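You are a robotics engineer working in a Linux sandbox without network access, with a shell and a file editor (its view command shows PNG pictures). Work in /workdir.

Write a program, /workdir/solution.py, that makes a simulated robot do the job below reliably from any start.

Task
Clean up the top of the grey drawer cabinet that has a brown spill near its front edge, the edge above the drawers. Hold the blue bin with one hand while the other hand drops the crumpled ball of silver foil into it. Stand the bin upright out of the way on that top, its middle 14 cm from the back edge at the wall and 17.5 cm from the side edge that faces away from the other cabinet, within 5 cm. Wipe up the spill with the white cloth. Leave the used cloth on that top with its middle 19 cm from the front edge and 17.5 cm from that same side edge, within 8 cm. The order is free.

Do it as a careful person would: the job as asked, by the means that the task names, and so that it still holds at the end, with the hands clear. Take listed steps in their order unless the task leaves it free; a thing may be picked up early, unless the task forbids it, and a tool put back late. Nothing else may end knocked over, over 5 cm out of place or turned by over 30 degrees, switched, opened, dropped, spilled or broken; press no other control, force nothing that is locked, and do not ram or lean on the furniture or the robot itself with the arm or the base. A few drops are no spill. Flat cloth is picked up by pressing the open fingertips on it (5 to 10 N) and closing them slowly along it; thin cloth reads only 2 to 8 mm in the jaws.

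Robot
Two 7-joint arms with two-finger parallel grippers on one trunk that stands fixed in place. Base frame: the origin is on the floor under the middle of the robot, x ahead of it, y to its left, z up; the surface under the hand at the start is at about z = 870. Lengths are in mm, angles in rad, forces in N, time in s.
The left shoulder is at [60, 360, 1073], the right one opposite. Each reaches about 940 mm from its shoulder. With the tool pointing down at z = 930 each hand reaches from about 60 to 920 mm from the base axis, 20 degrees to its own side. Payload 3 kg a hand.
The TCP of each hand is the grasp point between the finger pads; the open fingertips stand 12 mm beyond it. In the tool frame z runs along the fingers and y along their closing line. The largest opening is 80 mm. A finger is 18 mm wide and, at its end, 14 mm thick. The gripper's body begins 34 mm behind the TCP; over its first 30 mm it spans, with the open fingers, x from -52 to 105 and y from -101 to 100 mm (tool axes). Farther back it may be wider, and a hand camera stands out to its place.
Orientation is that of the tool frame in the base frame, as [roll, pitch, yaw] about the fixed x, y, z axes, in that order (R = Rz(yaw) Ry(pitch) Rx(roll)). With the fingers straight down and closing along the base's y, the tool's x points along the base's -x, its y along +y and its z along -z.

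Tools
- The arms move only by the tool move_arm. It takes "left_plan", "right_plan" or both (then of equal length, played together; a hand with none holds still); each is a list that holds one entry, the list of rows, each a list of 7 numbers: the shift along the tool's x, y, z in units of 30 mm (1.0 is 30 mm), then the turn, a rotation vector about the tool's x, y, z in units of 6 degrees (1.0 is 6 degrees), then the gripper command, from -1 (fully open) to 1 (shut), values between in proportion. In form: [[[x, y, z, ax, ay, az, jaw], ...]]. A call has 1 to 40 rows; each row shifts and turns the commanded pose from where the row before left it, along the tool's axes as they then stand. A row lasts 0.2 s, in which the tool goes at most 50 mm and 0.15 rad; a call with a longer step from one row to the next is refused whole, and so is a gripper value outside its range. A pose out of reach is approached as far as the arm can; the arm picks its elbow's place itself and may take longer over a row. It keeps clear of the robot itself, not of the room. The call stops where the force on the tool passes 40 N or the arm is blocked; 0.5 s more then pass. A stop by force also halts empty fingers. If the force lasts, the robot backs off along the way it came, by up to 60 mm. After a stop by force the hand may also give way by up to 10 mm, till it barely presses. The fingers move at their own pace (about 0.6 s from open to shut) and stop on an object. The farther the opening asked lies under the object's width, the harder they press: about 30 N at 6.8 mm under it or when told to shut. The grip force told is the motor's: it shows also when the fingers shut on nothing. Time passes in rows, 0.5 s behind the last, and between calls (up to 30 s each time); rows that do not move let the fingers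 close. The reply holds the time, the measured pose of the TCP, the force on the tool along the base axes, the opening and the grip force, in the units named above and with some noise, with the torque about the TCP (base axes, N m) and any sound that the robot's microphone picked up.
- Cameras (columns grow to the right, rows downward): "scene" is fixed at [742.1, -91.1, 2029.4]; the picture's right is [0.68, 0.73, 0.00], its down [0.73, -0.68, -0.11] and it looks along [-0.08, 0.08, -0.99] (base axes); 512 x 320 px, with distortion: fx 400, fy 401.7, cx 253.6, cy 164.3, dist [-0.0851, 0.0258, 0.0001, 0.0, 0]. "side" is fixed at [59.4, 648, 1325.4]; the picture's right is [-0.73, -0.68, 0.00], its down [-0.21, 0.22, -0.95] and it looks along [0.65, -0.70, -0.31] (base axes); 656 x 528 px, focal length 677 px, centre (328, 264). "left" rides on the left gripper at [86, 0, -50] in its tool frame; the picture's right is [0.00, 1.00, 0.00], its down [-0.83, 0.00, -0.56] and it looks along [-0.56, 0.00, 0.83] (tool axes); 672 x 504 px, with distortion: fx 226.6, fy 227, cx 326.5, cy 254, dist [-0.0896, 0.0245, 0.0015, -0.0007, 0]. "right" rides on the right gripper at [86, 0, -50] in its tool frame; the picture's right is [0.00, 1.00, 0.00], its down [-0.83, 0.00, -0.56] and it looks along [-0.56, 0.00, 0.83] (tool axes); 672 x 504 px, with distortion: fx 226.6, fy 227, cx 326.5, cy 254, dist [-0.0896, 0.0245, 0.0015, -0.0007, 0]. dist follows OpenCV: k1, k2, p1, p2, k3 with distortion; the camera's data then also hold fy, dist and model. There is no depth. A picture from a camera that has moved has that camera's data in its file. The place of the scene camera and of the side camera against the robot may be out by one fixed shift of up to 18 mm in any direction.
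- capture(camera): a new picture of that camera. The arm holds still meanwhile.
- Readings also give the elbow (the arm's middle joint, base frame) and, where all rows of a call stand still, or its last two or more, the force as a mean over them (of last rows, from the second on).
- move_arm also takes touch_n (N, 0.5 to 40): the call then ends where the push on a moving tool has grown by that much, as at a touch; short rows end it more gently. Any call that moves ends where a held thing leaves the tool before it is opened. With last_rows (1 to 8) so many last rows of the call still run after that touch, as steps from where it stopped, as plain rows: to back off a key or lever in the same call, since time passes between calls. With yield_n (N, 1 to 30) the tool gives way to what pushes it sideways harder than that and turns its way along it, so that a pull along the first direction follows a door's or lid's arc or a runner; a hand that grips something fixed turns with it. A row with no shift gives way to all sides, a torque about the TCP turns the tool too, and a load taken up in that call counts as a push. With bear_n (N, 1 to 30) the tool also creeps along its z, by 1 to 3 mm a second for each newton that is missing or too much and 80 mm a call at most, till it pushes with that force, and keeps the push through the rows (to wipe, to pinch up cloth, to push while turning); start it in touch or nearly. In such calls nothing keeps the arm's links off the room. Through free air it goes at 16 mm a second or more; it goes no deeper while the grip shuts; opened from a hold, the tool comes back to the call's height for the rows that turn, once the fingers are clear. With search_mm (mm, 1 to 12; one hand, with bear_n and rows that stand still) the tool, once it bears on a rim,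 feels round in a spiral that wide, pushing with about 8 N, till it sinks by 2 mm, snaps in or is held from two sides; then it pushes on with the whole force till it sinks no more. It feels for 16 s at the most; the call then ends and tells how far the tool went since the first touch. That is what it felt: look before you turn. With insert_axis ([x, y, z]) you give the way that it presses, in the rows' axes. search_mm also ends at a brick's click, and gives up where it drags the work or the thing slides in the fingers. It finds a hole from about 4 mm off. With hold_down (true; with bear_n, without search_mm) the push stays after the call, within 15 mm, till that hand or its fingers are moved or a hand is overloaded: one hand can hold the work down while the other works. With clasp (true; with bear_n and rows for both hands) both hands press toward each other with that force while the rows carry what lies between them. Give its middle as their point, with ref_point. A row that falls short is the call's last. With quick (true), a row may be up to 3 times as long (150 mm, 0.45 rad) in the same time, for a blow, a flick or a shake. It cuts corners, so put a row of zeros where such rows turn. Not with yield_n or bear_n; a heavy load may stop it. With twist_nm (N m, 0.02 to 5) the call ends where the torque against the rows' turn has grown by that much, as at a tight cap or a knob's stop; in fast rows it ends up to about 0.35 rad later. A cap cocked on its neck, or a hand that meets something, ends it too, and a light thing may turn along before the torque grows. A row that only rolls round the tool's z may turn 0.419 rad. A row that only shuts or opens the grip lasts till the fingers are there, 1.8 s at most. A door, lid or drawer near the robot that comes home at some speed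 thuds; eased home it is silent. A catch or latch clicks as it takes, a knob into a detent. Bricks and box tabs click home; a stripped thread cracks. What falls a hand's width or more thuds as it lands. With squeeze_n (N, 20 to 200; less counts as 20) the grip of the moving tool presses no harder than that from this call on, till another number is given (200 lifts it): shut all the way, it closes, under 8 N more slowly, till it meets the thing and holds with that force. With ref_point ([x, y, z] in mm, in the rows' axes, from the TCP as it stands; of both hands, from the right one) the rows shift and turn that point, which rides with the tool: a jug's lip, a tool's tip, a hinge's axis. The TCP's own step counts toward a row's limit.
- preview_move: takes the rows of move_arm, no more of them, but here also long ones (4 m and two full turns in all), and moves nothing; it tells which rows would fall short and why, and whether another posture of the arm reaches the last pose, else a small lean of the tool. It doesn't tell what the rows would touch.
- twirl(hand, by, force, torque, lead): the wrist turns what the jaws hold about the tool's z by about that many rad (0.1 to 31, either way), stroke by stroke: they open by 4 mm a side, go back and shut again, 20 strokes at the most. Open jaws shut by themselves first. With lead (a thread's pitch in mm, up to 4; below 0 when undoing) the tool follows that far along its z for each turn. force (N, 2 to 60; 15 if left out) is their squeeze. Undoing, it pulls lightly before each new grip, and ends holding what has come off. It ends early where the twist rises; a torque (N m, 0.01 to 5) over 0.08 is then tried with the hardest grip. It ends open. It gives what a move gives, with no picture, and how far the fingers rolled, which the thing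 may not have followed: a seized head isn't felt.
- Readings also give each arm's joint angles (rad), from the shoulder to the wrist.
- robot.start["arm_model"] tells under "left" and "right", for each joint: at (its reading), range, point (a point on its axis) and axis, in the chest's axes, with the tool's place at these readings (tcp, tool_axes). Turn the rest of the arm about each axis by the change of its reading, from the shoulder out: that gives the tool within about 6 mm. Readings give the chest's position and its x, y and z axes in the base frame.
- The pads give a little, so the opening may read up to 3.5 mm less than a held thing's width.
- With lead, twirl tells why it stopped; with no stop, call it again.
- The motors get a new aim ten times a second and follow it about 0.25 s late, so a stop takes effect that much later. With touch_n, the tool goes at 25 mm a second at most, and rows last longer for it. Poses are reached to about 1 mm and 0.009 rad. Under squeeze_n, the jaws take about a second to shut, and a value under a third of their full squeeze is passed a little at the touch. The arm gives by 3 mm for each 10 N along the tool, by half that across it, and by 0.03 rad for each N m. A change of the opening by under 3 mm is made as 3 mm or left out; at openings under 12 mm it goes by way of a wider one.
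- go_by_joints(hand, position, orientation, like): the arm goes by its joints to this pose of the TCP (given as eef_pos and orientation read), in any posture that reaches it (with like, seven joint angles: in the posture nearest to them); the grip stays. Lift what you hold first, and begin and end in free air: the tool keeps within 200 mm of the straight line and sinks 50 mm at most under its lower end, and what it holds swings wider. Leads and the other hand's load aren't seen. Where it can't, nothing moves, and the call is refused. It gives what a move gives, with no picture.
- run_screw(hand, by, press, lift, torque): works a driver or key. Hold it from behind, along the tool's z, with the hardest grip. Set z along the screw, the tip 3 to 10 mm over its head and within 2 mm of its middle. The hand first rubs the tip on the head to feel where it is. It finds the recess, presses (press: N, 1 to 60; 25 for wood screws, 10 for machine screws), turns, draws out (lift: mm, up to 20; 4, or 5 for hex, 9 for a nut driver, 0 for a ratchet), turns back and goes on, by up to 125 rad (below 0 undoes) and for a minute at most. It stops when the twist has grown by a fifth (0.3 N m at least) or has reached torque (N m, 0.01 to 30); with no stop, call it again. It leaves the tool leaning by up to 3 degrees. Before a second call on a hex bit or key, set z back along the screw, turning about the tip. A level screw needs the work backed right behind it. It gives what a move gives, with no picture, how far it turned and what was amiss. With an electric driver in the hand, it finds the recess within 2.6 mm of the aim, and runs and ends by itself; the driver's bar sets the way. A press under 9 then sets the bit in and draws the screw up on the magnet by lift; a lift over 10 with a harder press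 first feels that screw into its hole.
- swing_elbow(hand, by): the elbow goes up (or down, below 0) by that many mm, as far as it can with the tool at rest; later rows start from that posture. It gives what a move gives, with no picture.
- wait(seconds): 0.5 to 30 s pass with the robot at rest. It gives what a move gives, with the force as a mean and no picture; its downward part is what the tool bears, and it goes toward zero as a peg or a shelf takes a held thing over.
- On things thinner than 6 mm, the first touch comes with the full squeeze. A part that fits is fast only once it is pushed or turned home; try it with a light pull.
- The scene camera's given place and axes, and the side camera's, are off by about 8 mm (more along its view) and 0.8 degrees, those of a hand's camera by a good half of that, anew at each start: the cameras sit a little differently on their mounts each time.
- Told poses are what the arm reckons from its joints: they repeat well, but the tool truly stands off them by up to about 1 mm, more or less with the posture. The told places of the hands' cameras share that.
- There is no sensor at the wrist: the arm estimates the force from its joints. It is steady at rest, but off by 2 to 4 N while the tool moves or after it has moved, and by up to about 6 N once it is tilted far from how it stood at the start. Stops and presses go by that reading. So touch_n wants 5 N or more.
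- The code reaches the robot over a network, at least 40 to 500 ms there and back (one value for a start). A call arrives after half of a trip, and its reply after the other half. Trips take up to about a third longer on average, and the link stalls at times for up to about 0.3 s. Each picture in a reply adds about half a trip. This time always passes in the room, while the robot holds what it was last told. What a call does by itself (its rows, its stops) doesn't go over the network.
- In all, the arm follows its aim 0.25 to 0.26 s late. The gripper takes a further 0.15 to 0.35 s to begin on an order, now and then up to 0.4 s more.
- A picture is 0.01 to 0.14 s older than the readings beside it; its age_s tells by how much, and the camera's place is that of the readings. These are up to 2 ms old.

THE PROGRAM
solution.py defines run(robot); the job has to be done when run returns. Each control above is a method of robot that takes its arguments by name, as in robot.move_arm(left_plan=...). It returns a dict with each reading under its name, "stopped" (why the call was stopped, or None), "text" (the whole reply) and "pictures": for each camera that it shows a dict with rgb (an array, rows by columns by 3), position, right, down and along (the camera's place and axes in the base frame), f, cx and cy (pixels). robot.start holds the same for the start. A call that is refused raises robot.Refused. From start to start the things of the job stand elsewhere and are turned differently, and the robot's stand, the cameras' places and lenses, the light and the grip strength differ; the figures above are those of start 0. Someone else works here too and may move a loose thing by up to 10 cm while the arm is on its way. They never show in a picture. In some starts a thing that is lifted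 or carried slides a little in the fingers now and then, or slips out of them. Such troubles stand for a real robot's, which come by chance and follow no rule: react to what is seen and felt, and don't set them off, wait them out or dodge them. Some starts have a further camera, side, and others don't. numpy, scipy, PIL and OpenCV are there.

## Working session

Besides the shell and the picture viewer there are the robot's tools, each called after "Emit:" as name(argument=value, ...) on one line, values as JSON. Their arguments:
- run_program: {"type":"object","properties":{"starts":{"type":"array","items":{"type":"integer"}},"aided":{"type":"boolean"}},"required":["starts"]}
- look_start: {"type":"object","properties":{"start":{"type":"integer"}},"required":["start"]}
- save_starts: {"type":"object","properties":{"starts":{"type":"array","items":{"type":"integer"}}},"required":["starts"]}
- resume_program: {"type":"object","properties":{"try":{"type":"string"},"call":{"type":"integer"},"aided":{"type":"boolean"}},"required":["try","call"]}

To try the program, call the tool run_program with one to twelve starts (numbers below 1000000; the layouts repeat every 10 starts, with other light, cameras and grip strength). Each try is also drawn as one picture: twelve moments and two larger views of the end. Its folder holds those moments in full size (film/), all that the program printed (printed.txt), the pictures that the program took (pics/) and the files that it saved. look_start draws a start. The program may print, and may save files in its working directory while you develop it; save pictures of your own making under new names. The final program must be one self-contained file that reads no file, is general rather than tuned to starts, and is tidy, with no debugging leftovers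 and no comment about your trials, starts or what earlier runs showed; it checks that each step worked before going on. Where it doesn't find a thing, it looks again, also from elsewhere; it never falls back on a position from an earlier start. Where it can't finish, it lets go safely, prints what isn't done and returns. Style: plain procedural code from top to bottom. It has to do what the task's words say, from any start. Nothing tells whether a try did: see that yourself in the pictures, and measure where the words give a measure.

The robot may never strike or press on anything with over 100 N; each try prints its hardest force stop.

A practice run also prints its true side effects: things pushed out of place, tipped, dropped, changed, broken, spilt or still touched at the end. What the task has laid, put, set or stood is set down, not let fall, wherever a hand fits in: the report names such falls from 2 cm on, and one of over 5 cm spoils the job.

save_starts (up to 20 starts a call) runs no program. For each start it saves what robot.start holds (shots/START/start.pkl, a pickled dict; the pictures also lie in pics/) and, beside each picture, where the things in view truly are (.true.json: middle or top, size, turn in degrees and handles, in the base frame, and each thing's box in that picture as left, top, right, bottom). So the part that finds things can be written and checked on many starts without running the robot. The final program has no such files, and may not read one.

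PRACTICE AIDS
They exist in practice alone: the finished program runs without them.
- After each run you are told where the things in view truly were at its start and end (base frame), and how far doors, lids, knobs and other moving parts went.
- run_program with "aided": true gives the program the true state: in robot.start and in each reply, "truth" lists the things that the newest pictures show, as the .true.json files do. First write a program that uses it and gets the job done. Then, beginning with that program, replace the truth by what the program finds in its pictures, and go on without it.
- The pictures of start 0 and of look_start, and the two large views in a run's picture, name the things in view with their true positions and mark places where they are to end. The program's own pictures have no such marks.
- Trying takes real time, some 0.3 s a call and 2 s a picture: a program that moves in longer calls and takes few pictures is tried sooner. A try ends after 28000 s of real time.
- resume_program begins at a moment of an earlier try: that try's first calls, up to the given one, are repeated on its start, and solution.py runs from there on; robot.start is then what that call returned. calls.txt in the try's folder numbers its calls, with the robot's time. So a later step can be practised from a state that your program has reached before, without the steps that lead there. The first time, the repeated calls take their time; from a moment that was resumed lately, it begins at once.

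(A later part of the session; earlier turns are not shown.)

Emit:
run_program(starts=[22,24,25,31,33,34,35,36,37,38,39,40], aided=true)

```text
start 22: the program ran to its end; ended at 148 s after 70 calls; force stops 0; side effects: none; picture: runs/010_start22/film.png
truly, at the start (base frame, mm): parts bin middle [665.0, -70.0, 932.0], turned -45.0 degrees; foil wad middle [471.0, -47.0, 883.0], turned -140.0 degrees; tool cabinet worktop top [783.0, 9.0, 870.0], turned -135.0 degrees; white lint-free cloth middle [858.0, 121.0, 871.0], its own corners [[683.0, 110.0, 873.0], [860.0, -50.0, 871.0], [1024.0, 128.0, 871.0], [847.0, 289.0, 871.0]], 100% lying open
truly, at the end (base frame, mm): parts bin middle [803.0, -184.0, 933.0], turned -45.0 degrees; foil wad middle [780.0, -264.0, 887.0], turned 55.0 degrees; tool cabinet worktop top [783.0, 9.0, 870.0], turned -135.0 degrees; white lint-free cloth middle [626.0, 1.0, 880.0], its own corners [[608.0, 81.0, 870.0], [671.0, 8.0, 876.0], [728.0, -8.0, 872.0], [588.0, 83.0, 871.0]], 30% lying open
truly, parts that move: top tool cabinet drawer slides from 0 (shut) to 445 (open) mm: 0 at the start, 0 to 0 on the way, 0 at the end; second tool cabinet drawer slides from 0 (shut) to 445 (open) mm: 0 at the start, 0 to 0 on the way, 0 at the end

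start 24: the program ran to its end; ended at 158 s after 72 calls; force stops 0; side effects: none; picture: runs/010_start24/film.png
truly, at the start (base frame, mm): parts bin middle [584.0, -29.0, 932.0], turned 145.0 degrees; foil wad middle [438.0, 32.0, 883.0], turned -4.0 degrees; tool cabinet worktop top [713.0, 79.0, 870.0], turned -135.0 degrees; white lint-free cloth middle [787.0, 192.0, 871.0], its own corners [[613.0, 181.0, 873.0], [790.0, 21.0, 871.0], [953.0, 199.0, 871.0], [776.0, 359.0, 871.0]], 100% lying open
truly, at the end (base frame, mm): parts bin middle [730.0, -113.0, 933.0], turned 136.0 degrees; foil wad middle [776.0, -127.0, 888.0], turned -39.0 degrees; tool cabinet worktop top [713.0, 79.0, 870.0], turned -135.0 degrees; white lint-free cloth middle [562.0, 65.0, 881.0], its own corners [[551.0, 124.0, 870.0], [586.0, 33.0, 871.0], [630.0, 104.0, 871.0], [542.0, 153.0, 871.0]], 26% lying open; ball driver middle [926.0, 507.0, 881.0], turned 35.0 degrees
truly, parts that move: top tool cabinet drawer slides from 0 (shut) to 445 (open) mm: 0 at the start, 0 to 0 on the way, 0 at the end; second tool cabinet drawer slides from 0 (shut) to 445 (open) mm: 0 at the start, 0 to 0 on the way, 0 at the end; third tool cabinet drawer slides from 0 (shut) to 445 (open) mm: 0 at the start, 0 to 0 on the way, 0 at the end

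start 25: the program ran to its end; ended at 137 s after 71 calls; force stops 0; side effects: none; picture: runs/010_start25/film.png
truly, at the start (base frame, mm): parts bin middle [678.0, -69.0, 932.0], turned 140.0 degrees; foil wad middle [570.0, 34.0, 883.0], turned 133.0 degrees; tool cabinet worktop top [819.0, 44.0, 870.0], turned -135.0 degrees; white lint-free cloth middle [893.0, 156.0, 871.0], its own corners [[719.0, 145.0, 873.0], [896.0, -15.0, 871.0], [1059.0, 163.0, 871.0], [882.0, 324.0, 871.0]], 100% lying open
truly, at the end (base frame, mm): parts bin middle [836.0, -153.0, 933.0], turned 135.0 degrees; foil wad middle [800.0, -224.0, 887.0], turned -138.0 degrees; tool cabinet worktop top [819.0, 44.0, 870.0], turned -135.0 degrees; white lint-free cloth middle [679.0, 35.0, 877.0], its own corners [[643.0, 109.0, 871.0], [719.0, 43.0, 871.0], [786.0, 67.0, 871.0], [641.0, 122.0, 871.0]], 31% lying open
truly, parts that move: top tool cabinet drawer slides from 0 (shut) to 445 (open) mm: 0 at the start, 0 to 0 on the way, 0 at the end; second tool cabinet drawer slides from 0 (shut) to 445 (open) mm: 0 at the start, 0 to 0 on the way, 0 at the end; third tool cabinet drawer slides from 0 (shut) to 445 (open) mm: 0 at the start, 0 to 0 on the way, 0 at the end

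start 31: the program ran to its end; ended at 190 s after 82 calls; force stops 0; side effects: none; picture: runs/010_start31/film.png
truly, at the start (base frame, mm): parts bin middle [610.0, -140.0, 932.0], turned 111.0 degrees; foil wad middle [377.0, -46.0, 883.0], turned -120.0 degrees; tool cabinet worktop top [748.0, -27.0, 870.0], turned -135.0 degrees; white lint-free cloth middle [823.0, 85.0, 871.0], its own corners [[648.0, 75.0, 873.0], [825.0, -85.0, 871.0], [989.0, 93.0, 871.0], [811.0, 253.0, 871.0]], 100% lying open
truly, at the end (base frame, mm): parts bin middle [771.0, -220.0, 933.0], turned 135.0 degrees; foil wad middle [797.0, -248.0, 888.0], turned 43.0 degrees; tool cabinet worktop top [748.0, -27.0, 870.0], turned -135.0 degrees; white lint-free cloth middle [589.0, -44.0, 878.0], its own corners [[498.0, 48.0, 873.0], [636.0, -39.0, 870.0], [679.0, -103.0, 882.0], [570.0, 50.0, 871.0]], 31% lying open; ball driver middle [962.0, 401.0, 881.0], turned 35.0 degrees
truly, parts that move: top tool cabinet drawer slides from 0 (shut) to 445 (open) mm: 0 at the start, 0 to 0 on the way, 0 at the end; second tool cabinet drawer slides from 0 (shut) to 445 (open) mm: 0 at the start, 0 to 0 on the way, 0 at the end; third tool cabinet drawer slides from 0 (shut) to 445 (open) mm: 0 at the start, 0 to 0 on the way, 0 at the end

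start 33: the program ran to its end; ended at 152 s after 79 calls; force stops 0; side effects: none; picture: runs/010_start33/film.png
truly, at the start (base frame, mm): parts bin middle [629.0, 36.0, 932.0], turned -45.0 degrees; foil wad middle [584.0, 294.0, 883.0], turned 36.0 degrees; tool cabinet worktop top [748.0, 115.0, 870.0], turned -135.0 degrees; white lint-free cloth middle [823.0, 227.0, 871.0], its own corners [[648.0, 216.0, 873.0], [825.0, 56.0, 871.0], [989.0, 234.0, 871.0], [811.0, 395.0, 871.0]], 100% lying open
truly, at the end (base frame, mm): parts bin middle [770.0, -74.0, 933.0], turned -45.0 degrees; foil wad middle [789.0, -90.0, 887.0], turned 71.0 degrees; tool cabinet worktop top [748.0, 115.0, 870.0], turned -135.0 degrees; white lint-free cloth middle [591.0, 100.0, 880.0], its own corners [[593.0, 180.0, 871.0], [620.0, 68.0, 871.0], [675.0, 101.0, 871.0], [552.0, 195.0, 871.0]], 30% lying open; ball driver middle [962.0, 542.0, 881.0], turned 35.0 degrees
truly, parts that move: top tool cabinet drawer slides from 0 (shut) to 445 (open) mm: 0 at the start, 0 to 0 on the way, 0 at the end; second tool cabinet drawer slides from 0 (shut) to 445 (open) mm: 0 at the start, 0 to 0 on the way, 0 at the end; third tool cabinet drawer slides from 0 (shut) to 445 (open) mm: 0 at the start, 0 to 0 on the way, 0 at the end

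start 34: the program ran to its end; ended at 139 s after 74 calls; force stops 0; side effects: none; picture: runs/010_start34/film.png
truly, at the start (base frame, mm): parts bin middle [584.0, -30.0, 932.0], turned 145.0 degrees; foil wad middle [439.0, 32.0, 883.0], turned -4.0 degrees; tool cabinet worktop top [713.0, 79.0, 870.0], turned -135.0 degrees; white lint-free cloth middle [787.0, 191.0, 871.0], its own corners [[613.0, 181.0, 873.0], [790.0, 21.0, 871.0], [953.0, 199.0, 871.0], [776.0, 359.0, 871.0]], 100% lying open
truly, at the end (base frame, mm): parts bin middle [729.0, -118.0, 933.0], turned 135.0 degrees; foil wad middle [778.0, -99.0, 887.0], turned -121.0 degrees; tool cabinet worktop top [713.0, 79.0, 870.0], turned -135.0 degrees; white lint-free cloth middle [560.0, 62.0, 880.0], its own corners [[584.0, 130.0, 870.0], [616.0, 22.0, 870.0], [636.0, 104.0, 872.0], [471.0, 138.0, 871.0]], 30% lying open; ball driver middle [926.0, 507.0, 881.0], turned 35.0 degrees
truly, parts that move: top tool cabinet drawer slides from 0 (shut) to 445 (open) mm: 0 at the start, 0 to 0 on the way, 0 at the end; second tool cabinet drawer slides from 0 (shut) to 445 (open) mm: 0 at the start, 0 to 0 on the way, 0 at the end; third tool cabinet drawer slides from 0 (shut) to 445 (open) mm: 0 at the start, 0 to 0 on the way, 0 at the end

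start 35: the program ran to its end; ended at 135 s after 72 calls; force stops 0; side effects: none; picture: runs/010_start35/film.png
truly, at the start (base frame, mm): parts bin middle [678.0, -68.0, 932.0], turned 140.0 degrees; foil wad middle [570.0, 34.0, 883.0], turned 133.0 degrees; tool cabinet worktop top [819.0, 44.0, 870.0], turned -135.0 degrees; white lint-free cloth middle [893.0, 156.0, 871.0], its own corners [[719.0, 146.0, 873.0], [896.0, -14.0, 871.0], [1059.0, 164.0, 871.0], [882.0, 324.0, 871.0]], 100% lying open
truly, at the end (base frame, mm): parts bin middle [831.0, -155.0, 933.0], turned 135.0 degrees; foil wad middle [800.0, -244.0, 887.0], turned 22.0 degrees; tool cabinet worktop top [819.0, 44.0, 870.0], turned -135.0 degrees; white lint-free cloth middle [661.0, 17.0, 878.0], its own corners [[569.0, 63.0, 871.0], [745.0, 11.0, 871.0], [742.0, 87.0, 871.0], [584.0, 87.0, 871.0]], 38% lying open
truly, parts that move: top tool cabinet drawer slides from 0 (shut) to 445 (open) mm: 0 at the start, 0 to 0 on the way, 0 at the end; second tool cabinet drawer slides from 0 (shut) to 445 (open) mm: 0 at the start, 0 to 0 on the way, 0 at the end; third tool cabinet drawer slides from 0 (shut) to 445 (open) mm: 0 at the start, 0 to 0 on the way, 0 at the end

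start 36: the program ran to its end; ended at 143 s after 71 calls; force stops 0; side effects: none; picture: runs/010_start36/film.png
truly, at the start (base frame, mm): parts bin middle [632.0, -48.0, 932.0], turned -27.0 degrees; foil wad middle [475.0, 131.0, 883.0], turned 59.0 degrees; tool cabinet worktop top [783.0, 79.0, 870.0], turned -135.0 degrees; white lint-free cloth middle [858.0, 191.0, 871.0], its own corners [[684.0, 181.0, 873.0], [860.0, 21.0, 871.0], [1024.0, 199.0, 871.0], [847.0, 359.0, 871.0]], 100% lying open
truly, at the end (base frame, mm): parts bin middle [804.0, -108.0, 933.0], turned -45.0 degrees; foil wad middle [731.0, -135.0, 888.0], turned -141.0 degrees; tool cabinet worktop top [783.0, 79.0, 870.0], turned -135.0 degrees; white lint-free cloth middle [610.0, 59.0, 877.0], its own corners [[512.0, 137.0, 871.0], [677.0, 53.0, 871.0], [710.0, 76.0, 871.0], [526.0, 137.0, 871.0]], 37% lying open
truly, parts that move: top tool cabinet drawer slides from 0 (shut) to 445 (open) mm: 0 at the start, 0 to 0 on the way, 0 at the end; second tool cabinet drawer slides from 0 (shut) to 445 (open) mm: 0 at the start, 0 to 0 on the way, 0 at the end; third tool cabinet drawer slides from 0 (shut) to 445 (open) mm: 0 at the start, 0 to 0 on the way, 0 at the end

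start 37: the program ran to its end; ended at 201 s after 86 calls; force stops 0; side effects: none; picture: runs/010_start37/film.png
truly, at the start (base frame, mm): parts bin middle [646.0, -52.0, 932.0], turned 125.0 degrees; foil wad middle [469.0, 39.0, 883.0], turned -171.0 degrees; tool cabinet worktop top [819.0, 44.0, 870.0], turned -135.0 degrees; white lint-free cloth middle [893.0, 156.0, 871.0], its own corners [[719.0, 146.0, 873.0], [896.0, -14.0, 871.0], [1059.0, 164.0, 871.0], [882.0, 324.0, 871.0]], 100% lying open
truly, at the end (base frame, mm): parts bin middle [837.0, -148.0, 933.0], turned 135.0 degrees; foil wad middle [811.0, -244.0, 891.0], turned -171.0 degrees; tool cabinet worktop top [819.0, 44.0, 870.0], turned -135.0 degrees; white lint-free cloth middle [631.0, 19.0, 878.0], its own corners [[625.0, 103.0, 871.0], [619.0, -19.0, 871.0], [728.0, 58.0, 873.0], [623.0, 95.0, 872.0]], 30% lying open
truly, parts that move: top tool cabinet drawer slides from 0 (shut) to 445 (open) mm: 0 at the start, 0 to 0 on the way, 0 at the end; second tool cabinet drawer slides from 0 (shut) to 445 (open) mm: 0 at the start, 0 to 0 on the way, 0 at the end; third tool cabinet drawer slides from 0 (shut) to 445 (open) mm: 0 at the start, 0 to 0 on the way, 0 at the end

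start 38: the program ran to its end; ended at 171 s after 71 calls; force stops 0; side effects: none; picture: runs/010_start38/film.png
truly, at the start (base frame, mm): parts bin middle [606.0, -53.0, 932.0], turned -133.0 degrees; foil wad middle [382.0, 45.0, 883.0], turned -108.0 degrees; tool cabinet worktop top [748.0, 44.0, 870.0], turned -135.0 degrees; white lint-free cloth middle [823.0, 156.0, 871.0], its own corners [[648.0, 145.0, 873.0], [825.0, -15.0, 871.0], [989.0, 163.0, 871.0], [811.0, 324.0, 871.0]], 100% lying open
truly, at the end (base frame, mm): parts bin middle [763.0, -151.0, 933.0], turned 135.0 degrees; foil wad middle [768.0, -212.0, 888.0], turned -92.0 degrees; tool cabinet worktop top [748.0, 44.0, 870.0], turned -135.0 degrees; white lint-free cloth middle [589.0, 32.0, 881.0], its own corners [[597.0, 72.0, 870.0], [656.0, 54.0, 871.0], [627.0, 88.0, 884.0], [588.0, 114.0, 871.0]], 26% lying open; ball driver middle [962.0, 471.0, 881.0], turned 35.0 degrees
truly, parts that move: top tool cabinet drawer slides from 0 (shut) to 445 (open) mm: 0 at the start, 0 to 0 on the way, 0 at the end; second tool cabinet drawer slides from 0 (shut) to 445 (open) mm: 0 at the start, 0 to 0 on the way, 0 at the end; third tool cabinet drawer slides from 0 (shut) to 445 (open) mm: 0 at the start, 0 to 0 on the way, 0 at the end

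start 39: the program ran to its end; ended at 165 s after 71 calls; force stops 0; side effects: none; picture: runs/010_start39/film.png
truly, at the start (base frame, mm): parts bin middle [629.0, -35.0, 932.0], turned -45.0 degrees; foil wad middle [470.0, 48.0, 883.0], turned -67.0 degrees; tool cabinet worktop top [748.0, 44.0, 870.0], turned -135.0 degrees; white lint-free cloth middle [823.0, 156.0, 871.0], its own corners [[648.0, 145.0, 873.0], [825.0, -15.0, 871.0], [989.0, 163.0, 871.0], [811.0, 324.0, 871.0]], 100% lying open
truly, at the end (base frame, mm): parts bin middle [765.0, -147.0, 933.0], turned -45.0 degrees; foil wad middle [790.0, -197.0, 889.0], turned -139.0 degrees; tool cabinet worktop top [748.0, 44.0, 870.0], turned -135.0 degrees; white lint-free cloth middle [586.0, 29.0, 879.0], its own corners [[452.0, 55.0, 875.0], [607.0, 4.0, 871.0], [681.0, 9.0, 871.0], [622.0, 122.0, 871.0]], 34% lying open; ball driver middle [962.0, 471.0, 881.0], turned 35.0 degrees
truly, parts that move: top tool cabinet drawer slides from 0 (shut) to 445 (open) mm: 0 at the start, 0 to 0 on the way, 0 at the end; second tool cabinet drawer slides from 0 (shut) to 445 (open) mm: 0 at the start, 0 to 0 on the way, 0 at the end; third tool cabinet drawer slides from 0 (shut) to 445 (open) mm: 0 at the start, 0 to 0 on the way, 0 at the end

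start 40: the program ran to its end; ended at 143 s after 71 calls; force stops 0; side effects: none; picture: runs/010_start40/film.png
truly, at the start (base frame, mm): parts bin middle [661.0, -19.0, 932.0], turned -138.0 degrees; foil wad middle [503.0, -68.0, 883.0], turned 17.0 degrees; tool cabinet worktop top [748.0, 44.0, 870.0], turned -135.0 degrees; white lint-free cloth middle [823.0, 156.0, 871.0], its own corners [[648.0, 145.0, 873.0], [825.0, -15.0, 871.0], [989.0, 163.0, 871.0], [811.0, 324.0, 871.0]], 100% lying open
truly, at the end (base frame, mm): parts bin middle [768.0, -150.0, 933.0], turned 136.0 degrees; foil wad middle [814.0, -119.0, 887.0], turned -49.0 degrees; tool cabinet worktop top [748.0, 44.0, 870.0], turned -135.0 degrees; white lint-free cloth middle [590.0, 24.0, 878.0], its own corners [[543.0, 123.0, 871.0], [639.0, -28.0, 871.0], [667.0, 34.0, 874.0], [592.0, 116.0, 872.0]], 32% lying open; ball driver middle [962.0, 471.0, 881.0], turned 35.0 degrees
truly, parts that move: top tool cabinet drawer slides from 0 (shut) to 445 (open) mm: 0 at the start, 0 to 0 on the way, 0 at the end; second tool cabinet drawer slides from 0 (shut) to 445 (open) mm: 0 at the start, 0 to 0 on the way, 0 at the end
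```

```bash
cd /workdir; ls; ls runs | tail -30; wc -l dev/*.py
```

```text
dev
pics
runs
shots
solution.py
start0
view
002_start2
003_start7
004_start16
005_start16
006_start16
008_start20
008_start21
008_start22
008_start23
008_start24
008_start25
008_start26
008_start27
008_start28
008_start29
009_start30
009_start32
010_start22
010_start24
010_start25
010_start31
010_start33
010_start34
010_start35
010_start36
010_start37
010_start38
010_start39
010_start40
   46 dev/base.py
    6 dev/build.py
   25 dev/cam.py
   18 dev/d1.py
   17 dev/d2.py
   26 dev/e1.py
   29 dev/e2.py
   49 dev/e3.py
   20 dev/e4.py
   28 dev/e5.py
   73 dev/e6.py
   36 dev/harness.py
   30 dev/lib.py
    7 dev/looks.py
   11 dev/mont.py
  532 dev/p_act.py
   45 dev/p_head.py
  354 dev/p_see.py
  259 dev/p_see_old.py
   13 dev/r1.py
   19 dev/r2.py
   16 dev/t1.py
   23 dev/t2.py
   39 dev/t3.py
   19 dev/t4.py
   14 dev/t5.py
   35 dev/t6.py
   13 dev/t7.py
   11 dev/t8.py
   13 dev/t9.py
 1826 total
```

```bash
cd /workdir; cat dev/p_head.py dev/p_see.py
```

```text
"""Clean up the cabinet top: foil into the held bin, bin to the back, spill wiped, cloth laid down.

The right hand handles the bin, the left hand the foil and the cloth. Lengths are in mm, angles in degrees.
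Places on the top are (u, v) from its middle: u runs toward the other cabinet, v from the drawers toward the wall.
A hand's pose is (x, y, z, turn, lean x, lean y): the TCP, the heading of the tool's x, and the lean of the
gripper's body away from the vertical. The bin's pose is (x, y, heading of its low front).
"""
import cv2
import numpy as np
from scipy.optimize import minimize
from scipy.spatial.transform import Rotation

UP = np.array([0.0, 0.0, 1.0])
HANDS = ("left", "right")
SHOULDER = {"left": np.array([60.0, 360.0, 1073.0]), "right": np.array([60.0, -360.0, 1073.0])}
MIDDLE_TURN = {"left": 125.0, "right": 270.0}
PAD_SPAN = 90.2
PAD_DEPTH = 2.4
OPEN, SHUT = -1.0, 1.0
TRIES = 5
DROPPED, STOOD = "dropping the foil into the bin", "standing the bin at its place"
WIPED, LAID = "wiping up the spill", "laying the cloth at its place"

TOP_Z = 870.0
TOP_HALF = np.array([300.0, 290.0])
BIN_HALF = np.array([115.0, 73.5])
BIN_FOOT_HALF = np.array([105.0, 70.0])
BIN_HEIGHT = 125.0
BIN_FRONT_HEIGHT = 72.0
FOIL_HEIGHT = 14.0

BIN_GOAL = np.array([175.0 - TOP_HALF[0], TOP_HALF[1] - 140.0])
CLOTH_GOAL = np.array([175.0 - TOP_HALF[0], 190.0 - TOP_HALF[1]])
MEETING = np.array([-140.0, 20.0])
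ASIDE = np.array([120.0, -100.0])
PARKING = {"left": ((170, -220), 380, 90), "right": ((-400, 30), 380, 180)}
LOOKOUTS = {"left": [((60, -180), 380, 90), ((-120, -150), 300, 90), ((120, -120), 300, 30), ((-200, -120), 250, 60)],
            "right": [((-215, 10), 380, 180), ((-250, -120), 330, 170), ((-200, 60), 250, 230)]}

SAFE_Z = TOP_Z + BIN_HEIGHT + 45
BIN_GRIP_Z = TOP_Z + BIN_HEIGHT - 18
BIN_LIFT = 40.0
FOIL_GRIP_Z = TOP_Z + 17
TOUCH_Z = TOP_Z + 13


# ---------------------------------------------------------------- geometry

def heading(degrees):
    return np.array([np.cos(np.radians(degrees)), np.sin(np.radians(degrees)), 0.0])


def heading_of(vector):
    return np.degrees(np.arctan2(vector[1], vector[0]))


def nearest_angle(angle, reference, period=360.0):
    return reference + (angle - reference + period / 2) % period - period / 2


def on_top(top, uv, height=0.0):
    """Base-frame points of places on the top."""
    uv = np.asarray(uv, float)
    return top["middle"] + uv[..., :1] * heading(top["yaw"]) + uv[..., 1:] * heading(top["yaw"] - 90) + height * UP


def top_uv(top, points):
    offset = np.asarray(points)[..., :2] - top["middle"][:2]
    return np.stack([offset @ heading(top["yaw"])[:2], offset @ heading(top["yaw"] - 90)[:2]], -1)


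def inside_top(uv, margin):
    return (np.abs(uv) < TOP_HALF - margin).all(-1)


def grid(half, step):
    """A square grid of (u, v) places: columns run along u, rows along v."""
    ticks = np.arange(-half, half + step / 2, step)
    return np.stack(np.meshgrid(ticks, ticks), -1)


def box(xs, ys, zs):
    return np.array([[x, y, z] for x in xs for y in ys for z in zs], float)


def bin_points(bin_pose, local):
    """Base-frame points of points in the bin's axes: x toward its low front, z up from the top."""
    x, y, yaw = bin_pose
    return np.array([x, y, TOP_Z]) + np.asarray(local, float) @ np.array([heading(yaw), heading(yaw + 90), UP])


def gap_to_bin(bin_pose, points):
    """The level distance of points from the bin's walls, below 0 inside them."""
    offset = np.asarray(points)[..., :2] - bin_pose[:2]
    beyond = np.abs(offset @ np.array([heading(bin_pose[2]), heading(bin_pose[2] + 90)])[:, :2].T) - BIN_HALF
    return np.linalg.norm(np.maximum(beyond, 0), axis=-1) + np.minimum(beyond.max(-1), 0)


def tool_points(reading, hand, local):
    """Base-frame points of points in a hand's tool frame."""
    return Rotation.from_euler("xyz", reading[hand + "_orientation"]).apply(local) + reading[hand + "_eef_pos"]


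# ---------------------------------------------------------------- pictures

def project(view, points):
    """Pixels of base-frame points; what lies behind the camera lands far outside the picture."""
    rays = np.asarray(points, float) - view["position"]
    depth = np.maximum(rays @ view["along"], 1e-3)
    x, y = rays @ view["right"] / depth, rays @ view["down"] / depth
    shrink = np.minimum(1.0, 2.5 / np.maximum(np.hypot(x, y), 1e-9))
    x, y = x * shrink, y * shrink
    k1, k2, p1, p2, k3 = view["dist"]
    r2 = x * x + y * y
    radial = 1 + r2 * (k1 + r2 * (k2 + r2 * k3))
    column = view["f"] * (x * radial + 2 * p1 * x * y + p2 * (r2 + 2 * x * x)) + view["cx"]
    row = view["fy"] * (y * radial + p1 * (r2 + 2 * y * y) + 2 * p2 * x * y) + view["cy"]
    return np.stack([column, row], -1)


def ray_to(view, mask):
    """The base-frame ray through the middle of a mask, one unit long along the camera's axis."""
    matrix = np.array([[view["f"], 0, view["cx"]], [0, view["fy"], view["cy"]], [0, 0, 1.0]])
    pixel = np.argwhere(mask).mean(0)[::-1].reshape(1, 1, 2).copy()
    x, y = cv2.undistortPoints(pixel, matrix, view["dist"])[0, 0]
    return view["along"] + x * view["right"] + y * view["down"]


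def blur(image, sigma):
    return cv2.GaussianBlur(image.astype(np.float32), (0, 0), sigma)


def slopes(image):
    return cv2.Sobel(image, cv2.CV_32F, 1, 0) / 8, cv2.Sobel(image, cv2.CV_32F, 0, 1) / 8


def grow(mask, radius):
    disc = cv2.getStructuringElement(cv2.MORPH_ELLIPSE, (2 * int(radius) + 1,) * 2)
    return cv2.dilate(mask.astype(np.uint8), disc) > 0


def shrink(mask, radius):
    return ~grow(~mask, radius)


def largest_blob(mask):
    """The largest connected part of a mask, with its holes filled."""
    outlines = cv2.findContours(mask.astype(np.uint8), cv2.RETR_EXTERNAL, cv2.CHAIN_APPROX_SIMPLE)[0]
    blob = np.zeros(mask.shape, np.uint8)
    if outlines:
        cv2.drawContours(blob, [max(outlines, key=cv2.contourArea)], -1, 1, -1)
    return blob > 0


def shadow_of(view, points):
    """The pixels that the convex hull of base-frame points covers."""
    mask = np.zeros(view["light"].shape, np.uint8)
    points = points[(points - view["position"]) @ view["along"] > 5]
    if len(points) > 2:
        cv2.fillConvexPoly(mask, cv2.convexHull(np.round(project(view, points)).astype(np.int32)), 1)
    return mask > 0


def make_view(reading, hand, camera_shift=(0.0, 0.0, 0.0)):
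    """A hand camera's picture with its log brightness, its log of blue over red and the pixels that no hand hides."""
    picture = reading["pictures"][hand]
    view = {key: np.array(picture[key], float) for key in ("position", "right", "down", "along")}
    view.update(f=picture["f"], fy=picture.get("fy", picture["f"]), cx=picture["cx"], cy=picture["cy"],
                dist=np.array(picture.get("dist", np.zeros(5)), float))
    view["position"] += np.asarray(camera_shift) @ np.array([view["right"], view["down"], view["along"]])
    colour = np.log(blur(picture["rgb"], 0.7) + 6)
    view["light"] = colour.mean(2)
    view["blue"] = colour[..., 2] - colour[..., 0]
    view["free"] = np.ones(view["light"].shape, bool)
    view["free"][int(view["cy"] + 0.75 * view["f"]):] = False
    for owner in HANDS:
        half = reading[owner + "_grip_width"] / 2
        finger = np.vstack([box((-12, 12), (half - 4, half + 16), (-12, 15)), box((-16, 16), (half, half + 42), (-36,))])
        parts = [finger, finger * [1, -1, 1]]
        if 15 < 2 * half < 60:
            parts.append(box((-22, 22), (-half, half), (-12, 26)))
        if owner != hand:
            parts += [box((-55, 110), (-105, 105), (-32, -105)), box((-65, 65), (-65, 65), (-105, -330))]
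        for part in parts:
            view["free"] &= ~shadow_of(view, tool_points(reading, owner, part))
    return view


def find_camera_shift(reading, hand):
    """How far a hand's camera sits from its told place (camera axes), from where it sees the dark open finger pads."""
    view = make_view(reading, hand)
    rays = []
    for side in (-1, 1):
        window = shadow_of(view, tool_points(reading, hand, box((-14, 14), (side * 30, side * 62), (-14, 16))))
        dark, bright = np.percentile(view["light"][window], [5, 60])
        pad = largest_blob(window & (blur(view["light"], 1.5) < 0.45 * dark + 0.55 * bright))
        pad = largest_blob(grow(shrink(pad, 11), 11))
        if not 1000 < pad.sum() < 3200:
            return np.zeros(3)
        rays.append(ray_to(view, pad))
    depth = PAD_SPAN / np.linalg.norm(rays[1] - rays[0])
    shift = tool_points(reading, hand, [0, 0, PAD_DEPTH]) - depth * np.mean(rays, 0) - view["position"]
    return np.array([view["right"], view["down"], view["along"]]) @ shift * (np.linalg.norm(shift) < 25)


def beside_bin(views, bin_pose):
    """The views with the standing bin left out."""
    if bin_pose is None:
        return views
    a, b = BIN_HALF + 5
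    corners = bin_points(bin_pose, box(np.linspace(-a, a, 9), np.linspace(-b, b, 7), (0, BIN_HEIGHT / 2, BIN_HEIGHT + 4)))
    return [{**view, "free": view["free"] & ~shadow_of(view, corners)} for view in views]


def flatten(view, points):
    """The brightness and blueness that a view shows at a grid of base-frame points, and which of them it sees."""
    pixels = project(view, points).astype(np.float32)
    light, blue, seen = (cv2.remap(view[key].astype(np.float32), pixels[..., 0], pixels[..., 1], cv2.INTER_LINEAR)
                         for key in ("light", "blue", "free"))
    return light, blue, seen > 0.99


# ---------------------------------------------------------------- finding the bin

def bin_faces(lift):
    """Outlines of the floor and the four walls, subdivided so that they bend with the lens."""
    corners = np.array([[1, 1, 1], [-1, 1, 1], [-1, -1, 1], [1, -1, 1]])
    foot, rim = corners * [*BIN_FOOT_HALF, 0], corners * [*BIN_HALF, BIN_HEIGHT]
    faces = [foot]
    for k, share in enumerate([1, 1, 1, BIN_FRONT_HEIGHT / BIN_HEIGHT]):
        upper = foot + share * (rim - foot)
        faces.append(np.array([foot[k], foot[(k + 1) % 4], upper[(k + 1) % 4], upper[k]]))
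    return lift * UP + [np.vstack([np.linspace(f[k], f[(k + 1) % 4], 8, endpoint=False) for k in range(4)]) for f in faces]


def find_bin(views, guess=None, lift=0.0):
    """The pose of the upright bin whose outline matches the blue in the views, or None."""
    evidence = []
    for view in views:
        blue = largest_blob(shrink(grow(view["blue"] > 0.28, 1), 1))
        # Shaded outer walls and the bin's mirror image in the steel are equally faint blue: they count neither way.
        faint = grow(shrink((view["blue"] > 0.03) & ~grow(blue, 1), 1), 1)
        counted = view["free"] & ~faint
        if (blue & counted).sum() > 2500:
            evidence.append((view, (blue & counted).astype(np.uint8), counted.astype(np.uint8)))
    if not evidence:
        return None
    faces = bin_faces(lift)

    def mismatch(bin_pose):
        total = 0.0
        for view, blue, counted in evidence:
            outline = np.zeros_like(blue)
            for face in project(view, bin_points(bin_pose, faces)):
                cv2.fillPoly(outline, [np.round(face * 16).astype(np.int32)], 1, shift=4)
            outline &= counted
            total += cv2.countNonZero(outline ^ blue) / cv2.countNonZero(outline | blue)
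        return total / len(evidence)

    def refine(start, reach, calls):
        simplex = np.vstack([start, start + np.diag([reach, reach, reach / 2])])
        return minimize(mismatch, start, method="Nelder-Mead",
                        options={"initial_simplex": simplex, "maxfev": calls, "xatol": 0.3, "fatol": 1e-4})

    fits = [] if guess is None else [refine(np.array(guess, float), 8, 120)]
    if not fits or fits[0].fun > 0.06:
        rays = [(view["position"], ray_to(view, blue)) for view, blue, _ in evidence]
        middle = np.mean([eye + ray * (TOP_Z + lift + 70 - eye[2]) / min(ray[2], -0.2) for eye, ray in rays], 0)
        rough = [refine(np.array([*middle[:2], yaw]), 30, 50) for yaw in range(0, 360, 45)]
        fits += [refine(fit.x, 8, 120) for fit in sorted(rough, key=lambda fit: fit.fun)[:4]]
    best = min(fits, key=lambda fit: fit.fun)
    NOTE("bin fit", best.fun)
    return best.x if best.fun < 0.16 else None


# ---------------------------------------------------------------- finding the top

def fit_rectangle(views, frame, slack, step):
    """The score and the best place, within slack of the frame's middle, of the top's outline."""
    uv = grid(TOP_HALF.max() + slack + 4 * step, step)
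    across_u, across_v = np.zeros((2, *uv.shape[:2]), np.float32)
    run = 1 + int(30 / step)
    for view in views:
        light, blue, seen = flatten(view, on_top(frame, uv))
        seen = shrink(seen, 3)
        (light_u, light_v), (blue_u, blue_v) = slopes(blur(light, 2.5 / step)), slopes(blur(blue, 2.5 / step))
        rise_u = np.hypot(cv2.blur(light_u, (1, run)), 2 * cv2.blur(blue_u, (1, run))) / step
        rise_v = np.hypot(cv2.blur(light_v, (run, 1)), 2 * cv2.blur(blue_v, (run, 1))) / step
        across_u += seen * np.maximum(rise_u - rise_v, 0) / (rise_u + 0.015)
        across_v += seen * np.maximum(rise_v - rise_u, 0) / (rise_v + 0.015)
    nu, nv = np.round(TOP_HALF / step).astype(int)
    sides, ends = cv2.blur(across_u, (1, 2 * nv + 1)), cv2.blur(across_v, (2 * nu + 1, 1))
    score = np.roll(sides, nu, 1) + np.roll(sides, -nu, 1) + np.roll(ends, nv, 0) + np.roll(ends, -nv, 0)
    score[np.abs(uv).max(-1) > slack] = 0
    peak = np.unravel_index(np.argmax(score), score.shape)
    return score[peak] / (4 * len(views)), {"middle": on_top(frame, uv[peak]), "yaw": frame["yaw"]}


def refine_top(views, top):
    for turns, slack, step in ((np.arange(-3, 3.1, 1), 30, 2.5), (np.arange(-0.75, 0.8, 0.25), 10, 2.0)):
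        score, top = max((fit_rectangle(views, {**top, "yaw": top["yaw"] + turn}, slack, step) for turn in turns),
                         key=lambda fit: fit[0])
    NOTE("top fit", score)
    return top if score > 0.2 else None


def find_top(views, bin_pose):
    """The top that the bin stands on, turned so that the spill lies near its front edge, or None."""
    middle = bin_points(bin_pose, [0, 0, 0])
    fits = [fit_rectangle(views, {"middle": middle, "yaw": yaw}, 280, 5.0) for yaw in np.arange(0, 90, 2.0)]
    top = max(fits, key=lambda fit: fit[0])[1]
    spill = find_spill(views, top)
    if spill is None:
        return None
    yaw = min(top["yaw"] + 90 * np.arange(4), key=lambda yaw: top_uv({**top, "yaw": yaw}, spill.mean(0))[1])
    return refine_top(views, {**top, "yaw": yaw})


# ---------------------------------------------------------------- finding the spill, the foil and the cloth

def find_spill(views, top):
    """Base-frame points that the spill covers, or None."""
    uv = grid(300, 2.0)
    total, count = np.zeros((2, *uv.shape[:2]), np.float32)
    for view in views:
        _, blue, seen = flatten(view, on_top(top, uv))
        seen &= inside_top(uv, 20)
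        if seen.any():
            total += seen * (np.median(blue[seen]) - blue)
            count += seen
    blob = largest_blob(shrink(grow(total / np.maximum(count, 1) > 0.35, 6), 6))
    return on_top(top, uv[blob]) if blob.sum() > 200 else None


def find_traces(view, top, spill):
    """Base-frame points of the brown that is left where the spill was; None if the view doesn't show that place."""
    uv = top_uv(top, spill.mean(0)) + grid(130, 1.0)
    _, blue, seen = flatten(view, on_top(top, uv))
    seen &= inside_top(uv, 8)
    near = seen & (np.abs(uv - top_uv(top, spill.mean(0))) < np.ptp(top_uv(top, spill), axis=0) / 2 + [45, 20]).all(-1)
    if not flatten(view, spill[None])[2].all():
        return None
    levels = np.clip(128 + 100 * np.where(seen, blue, np.median(blue[near])), 0, 255).astype(np.uint8)
    brown = (cv2.medianBlur(levels, 25) - blur(levels, 1.2)) / 100
    thick = np.median(blue[seen]) - blur(blue, 1.2) > 0.45
    NOTE("traces", brown[shrink(near, 3)].max(), [int((brown[shrink(near, 3)] > t).sum()) for t in (0.06, 0.08, 0.1, 0.15)])
    return on_top(top, uv[shrink(near, 3) & ((brown > 0.1) | thick)])


def find_foil(views, top, allowed, least):
    """The middle of the ball of glittering facets among the base-frame points that are allowed, or None."""
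    uv = grid(320, 1.0)
    points = on_top(top, uv, FOIL_HEIGHT)
    strong, body, count = np.zeros((3, *uv.shape[:2]), np.float32)
    for view in views:
        light, blue, seen = flatten(view, points)
        seen = shrink(seen, 5) & inside_top(uv, 2)
        gx, gy = slopes(blur(light, 1.2) - blur(light, 3.5))
        xx, yy, xy = blur(gx * gx, 3.5), blur(gy * gy, 3.5), blur(gx * gy, 3.5)
        rough = np.sqrt(np.maximum((xx + yy) / 2 - np.hypot((xx - yy) / 2, xy), 0)) * seen
        rough[grow((blur(blue, 2) < -0.85) & inside_top(uv, 15), 10)] = 0
        strong += blur(np.clip(rough / 0.03, 0, 1) ** 2, 10)
        body += blur(np.clip(rough / 0.02, 0, 1) ** 2, 12)
        count += blur(seen, 10)
    score = strong / np.maximum(count, 0.9) * (allowed(points) & inside_top(uv, 12))
    peak = np.unravel_index(np.argmax(score), score.shape)
    NOTE("foil", score[peak], score[np.linalg.norm(uv - uv[peak], axis=-1) > 50].max()); NOTE("foil map", score)
    if score[peak] < least:
        return None
    body *= np.linalg.norm(uv - uv[peak], axis=-1) < 15
    return points[np.unravel_index(np.argmax(body), body.shape)]


def find_cloth(views, top, spill=None):
    """The middle of what is bounded by sharp edges on the steel, whose glare is soft, or None."""
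    uv = grid(300, 2.0)
    clear = inside_top(uv, 16)
    if spill is not None:
        clear &= np.linalg.norm(uv - top_uv(top, spill.mean(0)), axis=-1) > np.linalg.norm(spill - spill.mean(0), axis=1).max() + 14
    edges = np.zeros(uv.shape[:2], bool)
    for view in views:
        light, blue, seen = flatten(view, on_top(top, uv, 5))
        seen = shrink(seen, 4) & clear
        if seen.sum() < 2000:
            continue
        fine, coarse = (np.hypot(np.hypot(*slopes(blur(light, sigma))), 2 * np.hypot(*slopes(blur(blue, sigma))))
                        for sigma in (1.2, 4.0))
        grain = cv2.medianBlur(np.clip(fine * 4000, 0, 255).astype(np.uint8), 31) / 4000
        sharp = seen & (fine - 1.3 * coarse > 0.006) & (fine > 0.01 + 2 * grain)
        _, labels, stats, _ = cv2.connectedComponentsWithStats(sharp.astype(np.uint8))
        edges |= sharp & (stats[:, 2:4].max(1) > 14)[labels]
    edges &= largest_blob(grow(edges, 12))
    NOTE("cloth edges", edges)
    if edges.sum() < 150:
        return None
    hull = cv2.moments(cv2.convexHull(uv[edges].astype(np.float32)))
    NOTE("cloth area", hull["m00"])
    return on_top(top, np.array([hull["m10"], hull["m01"]]) / hull["m00"]) if hull["m00"] > 6000 else None
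```

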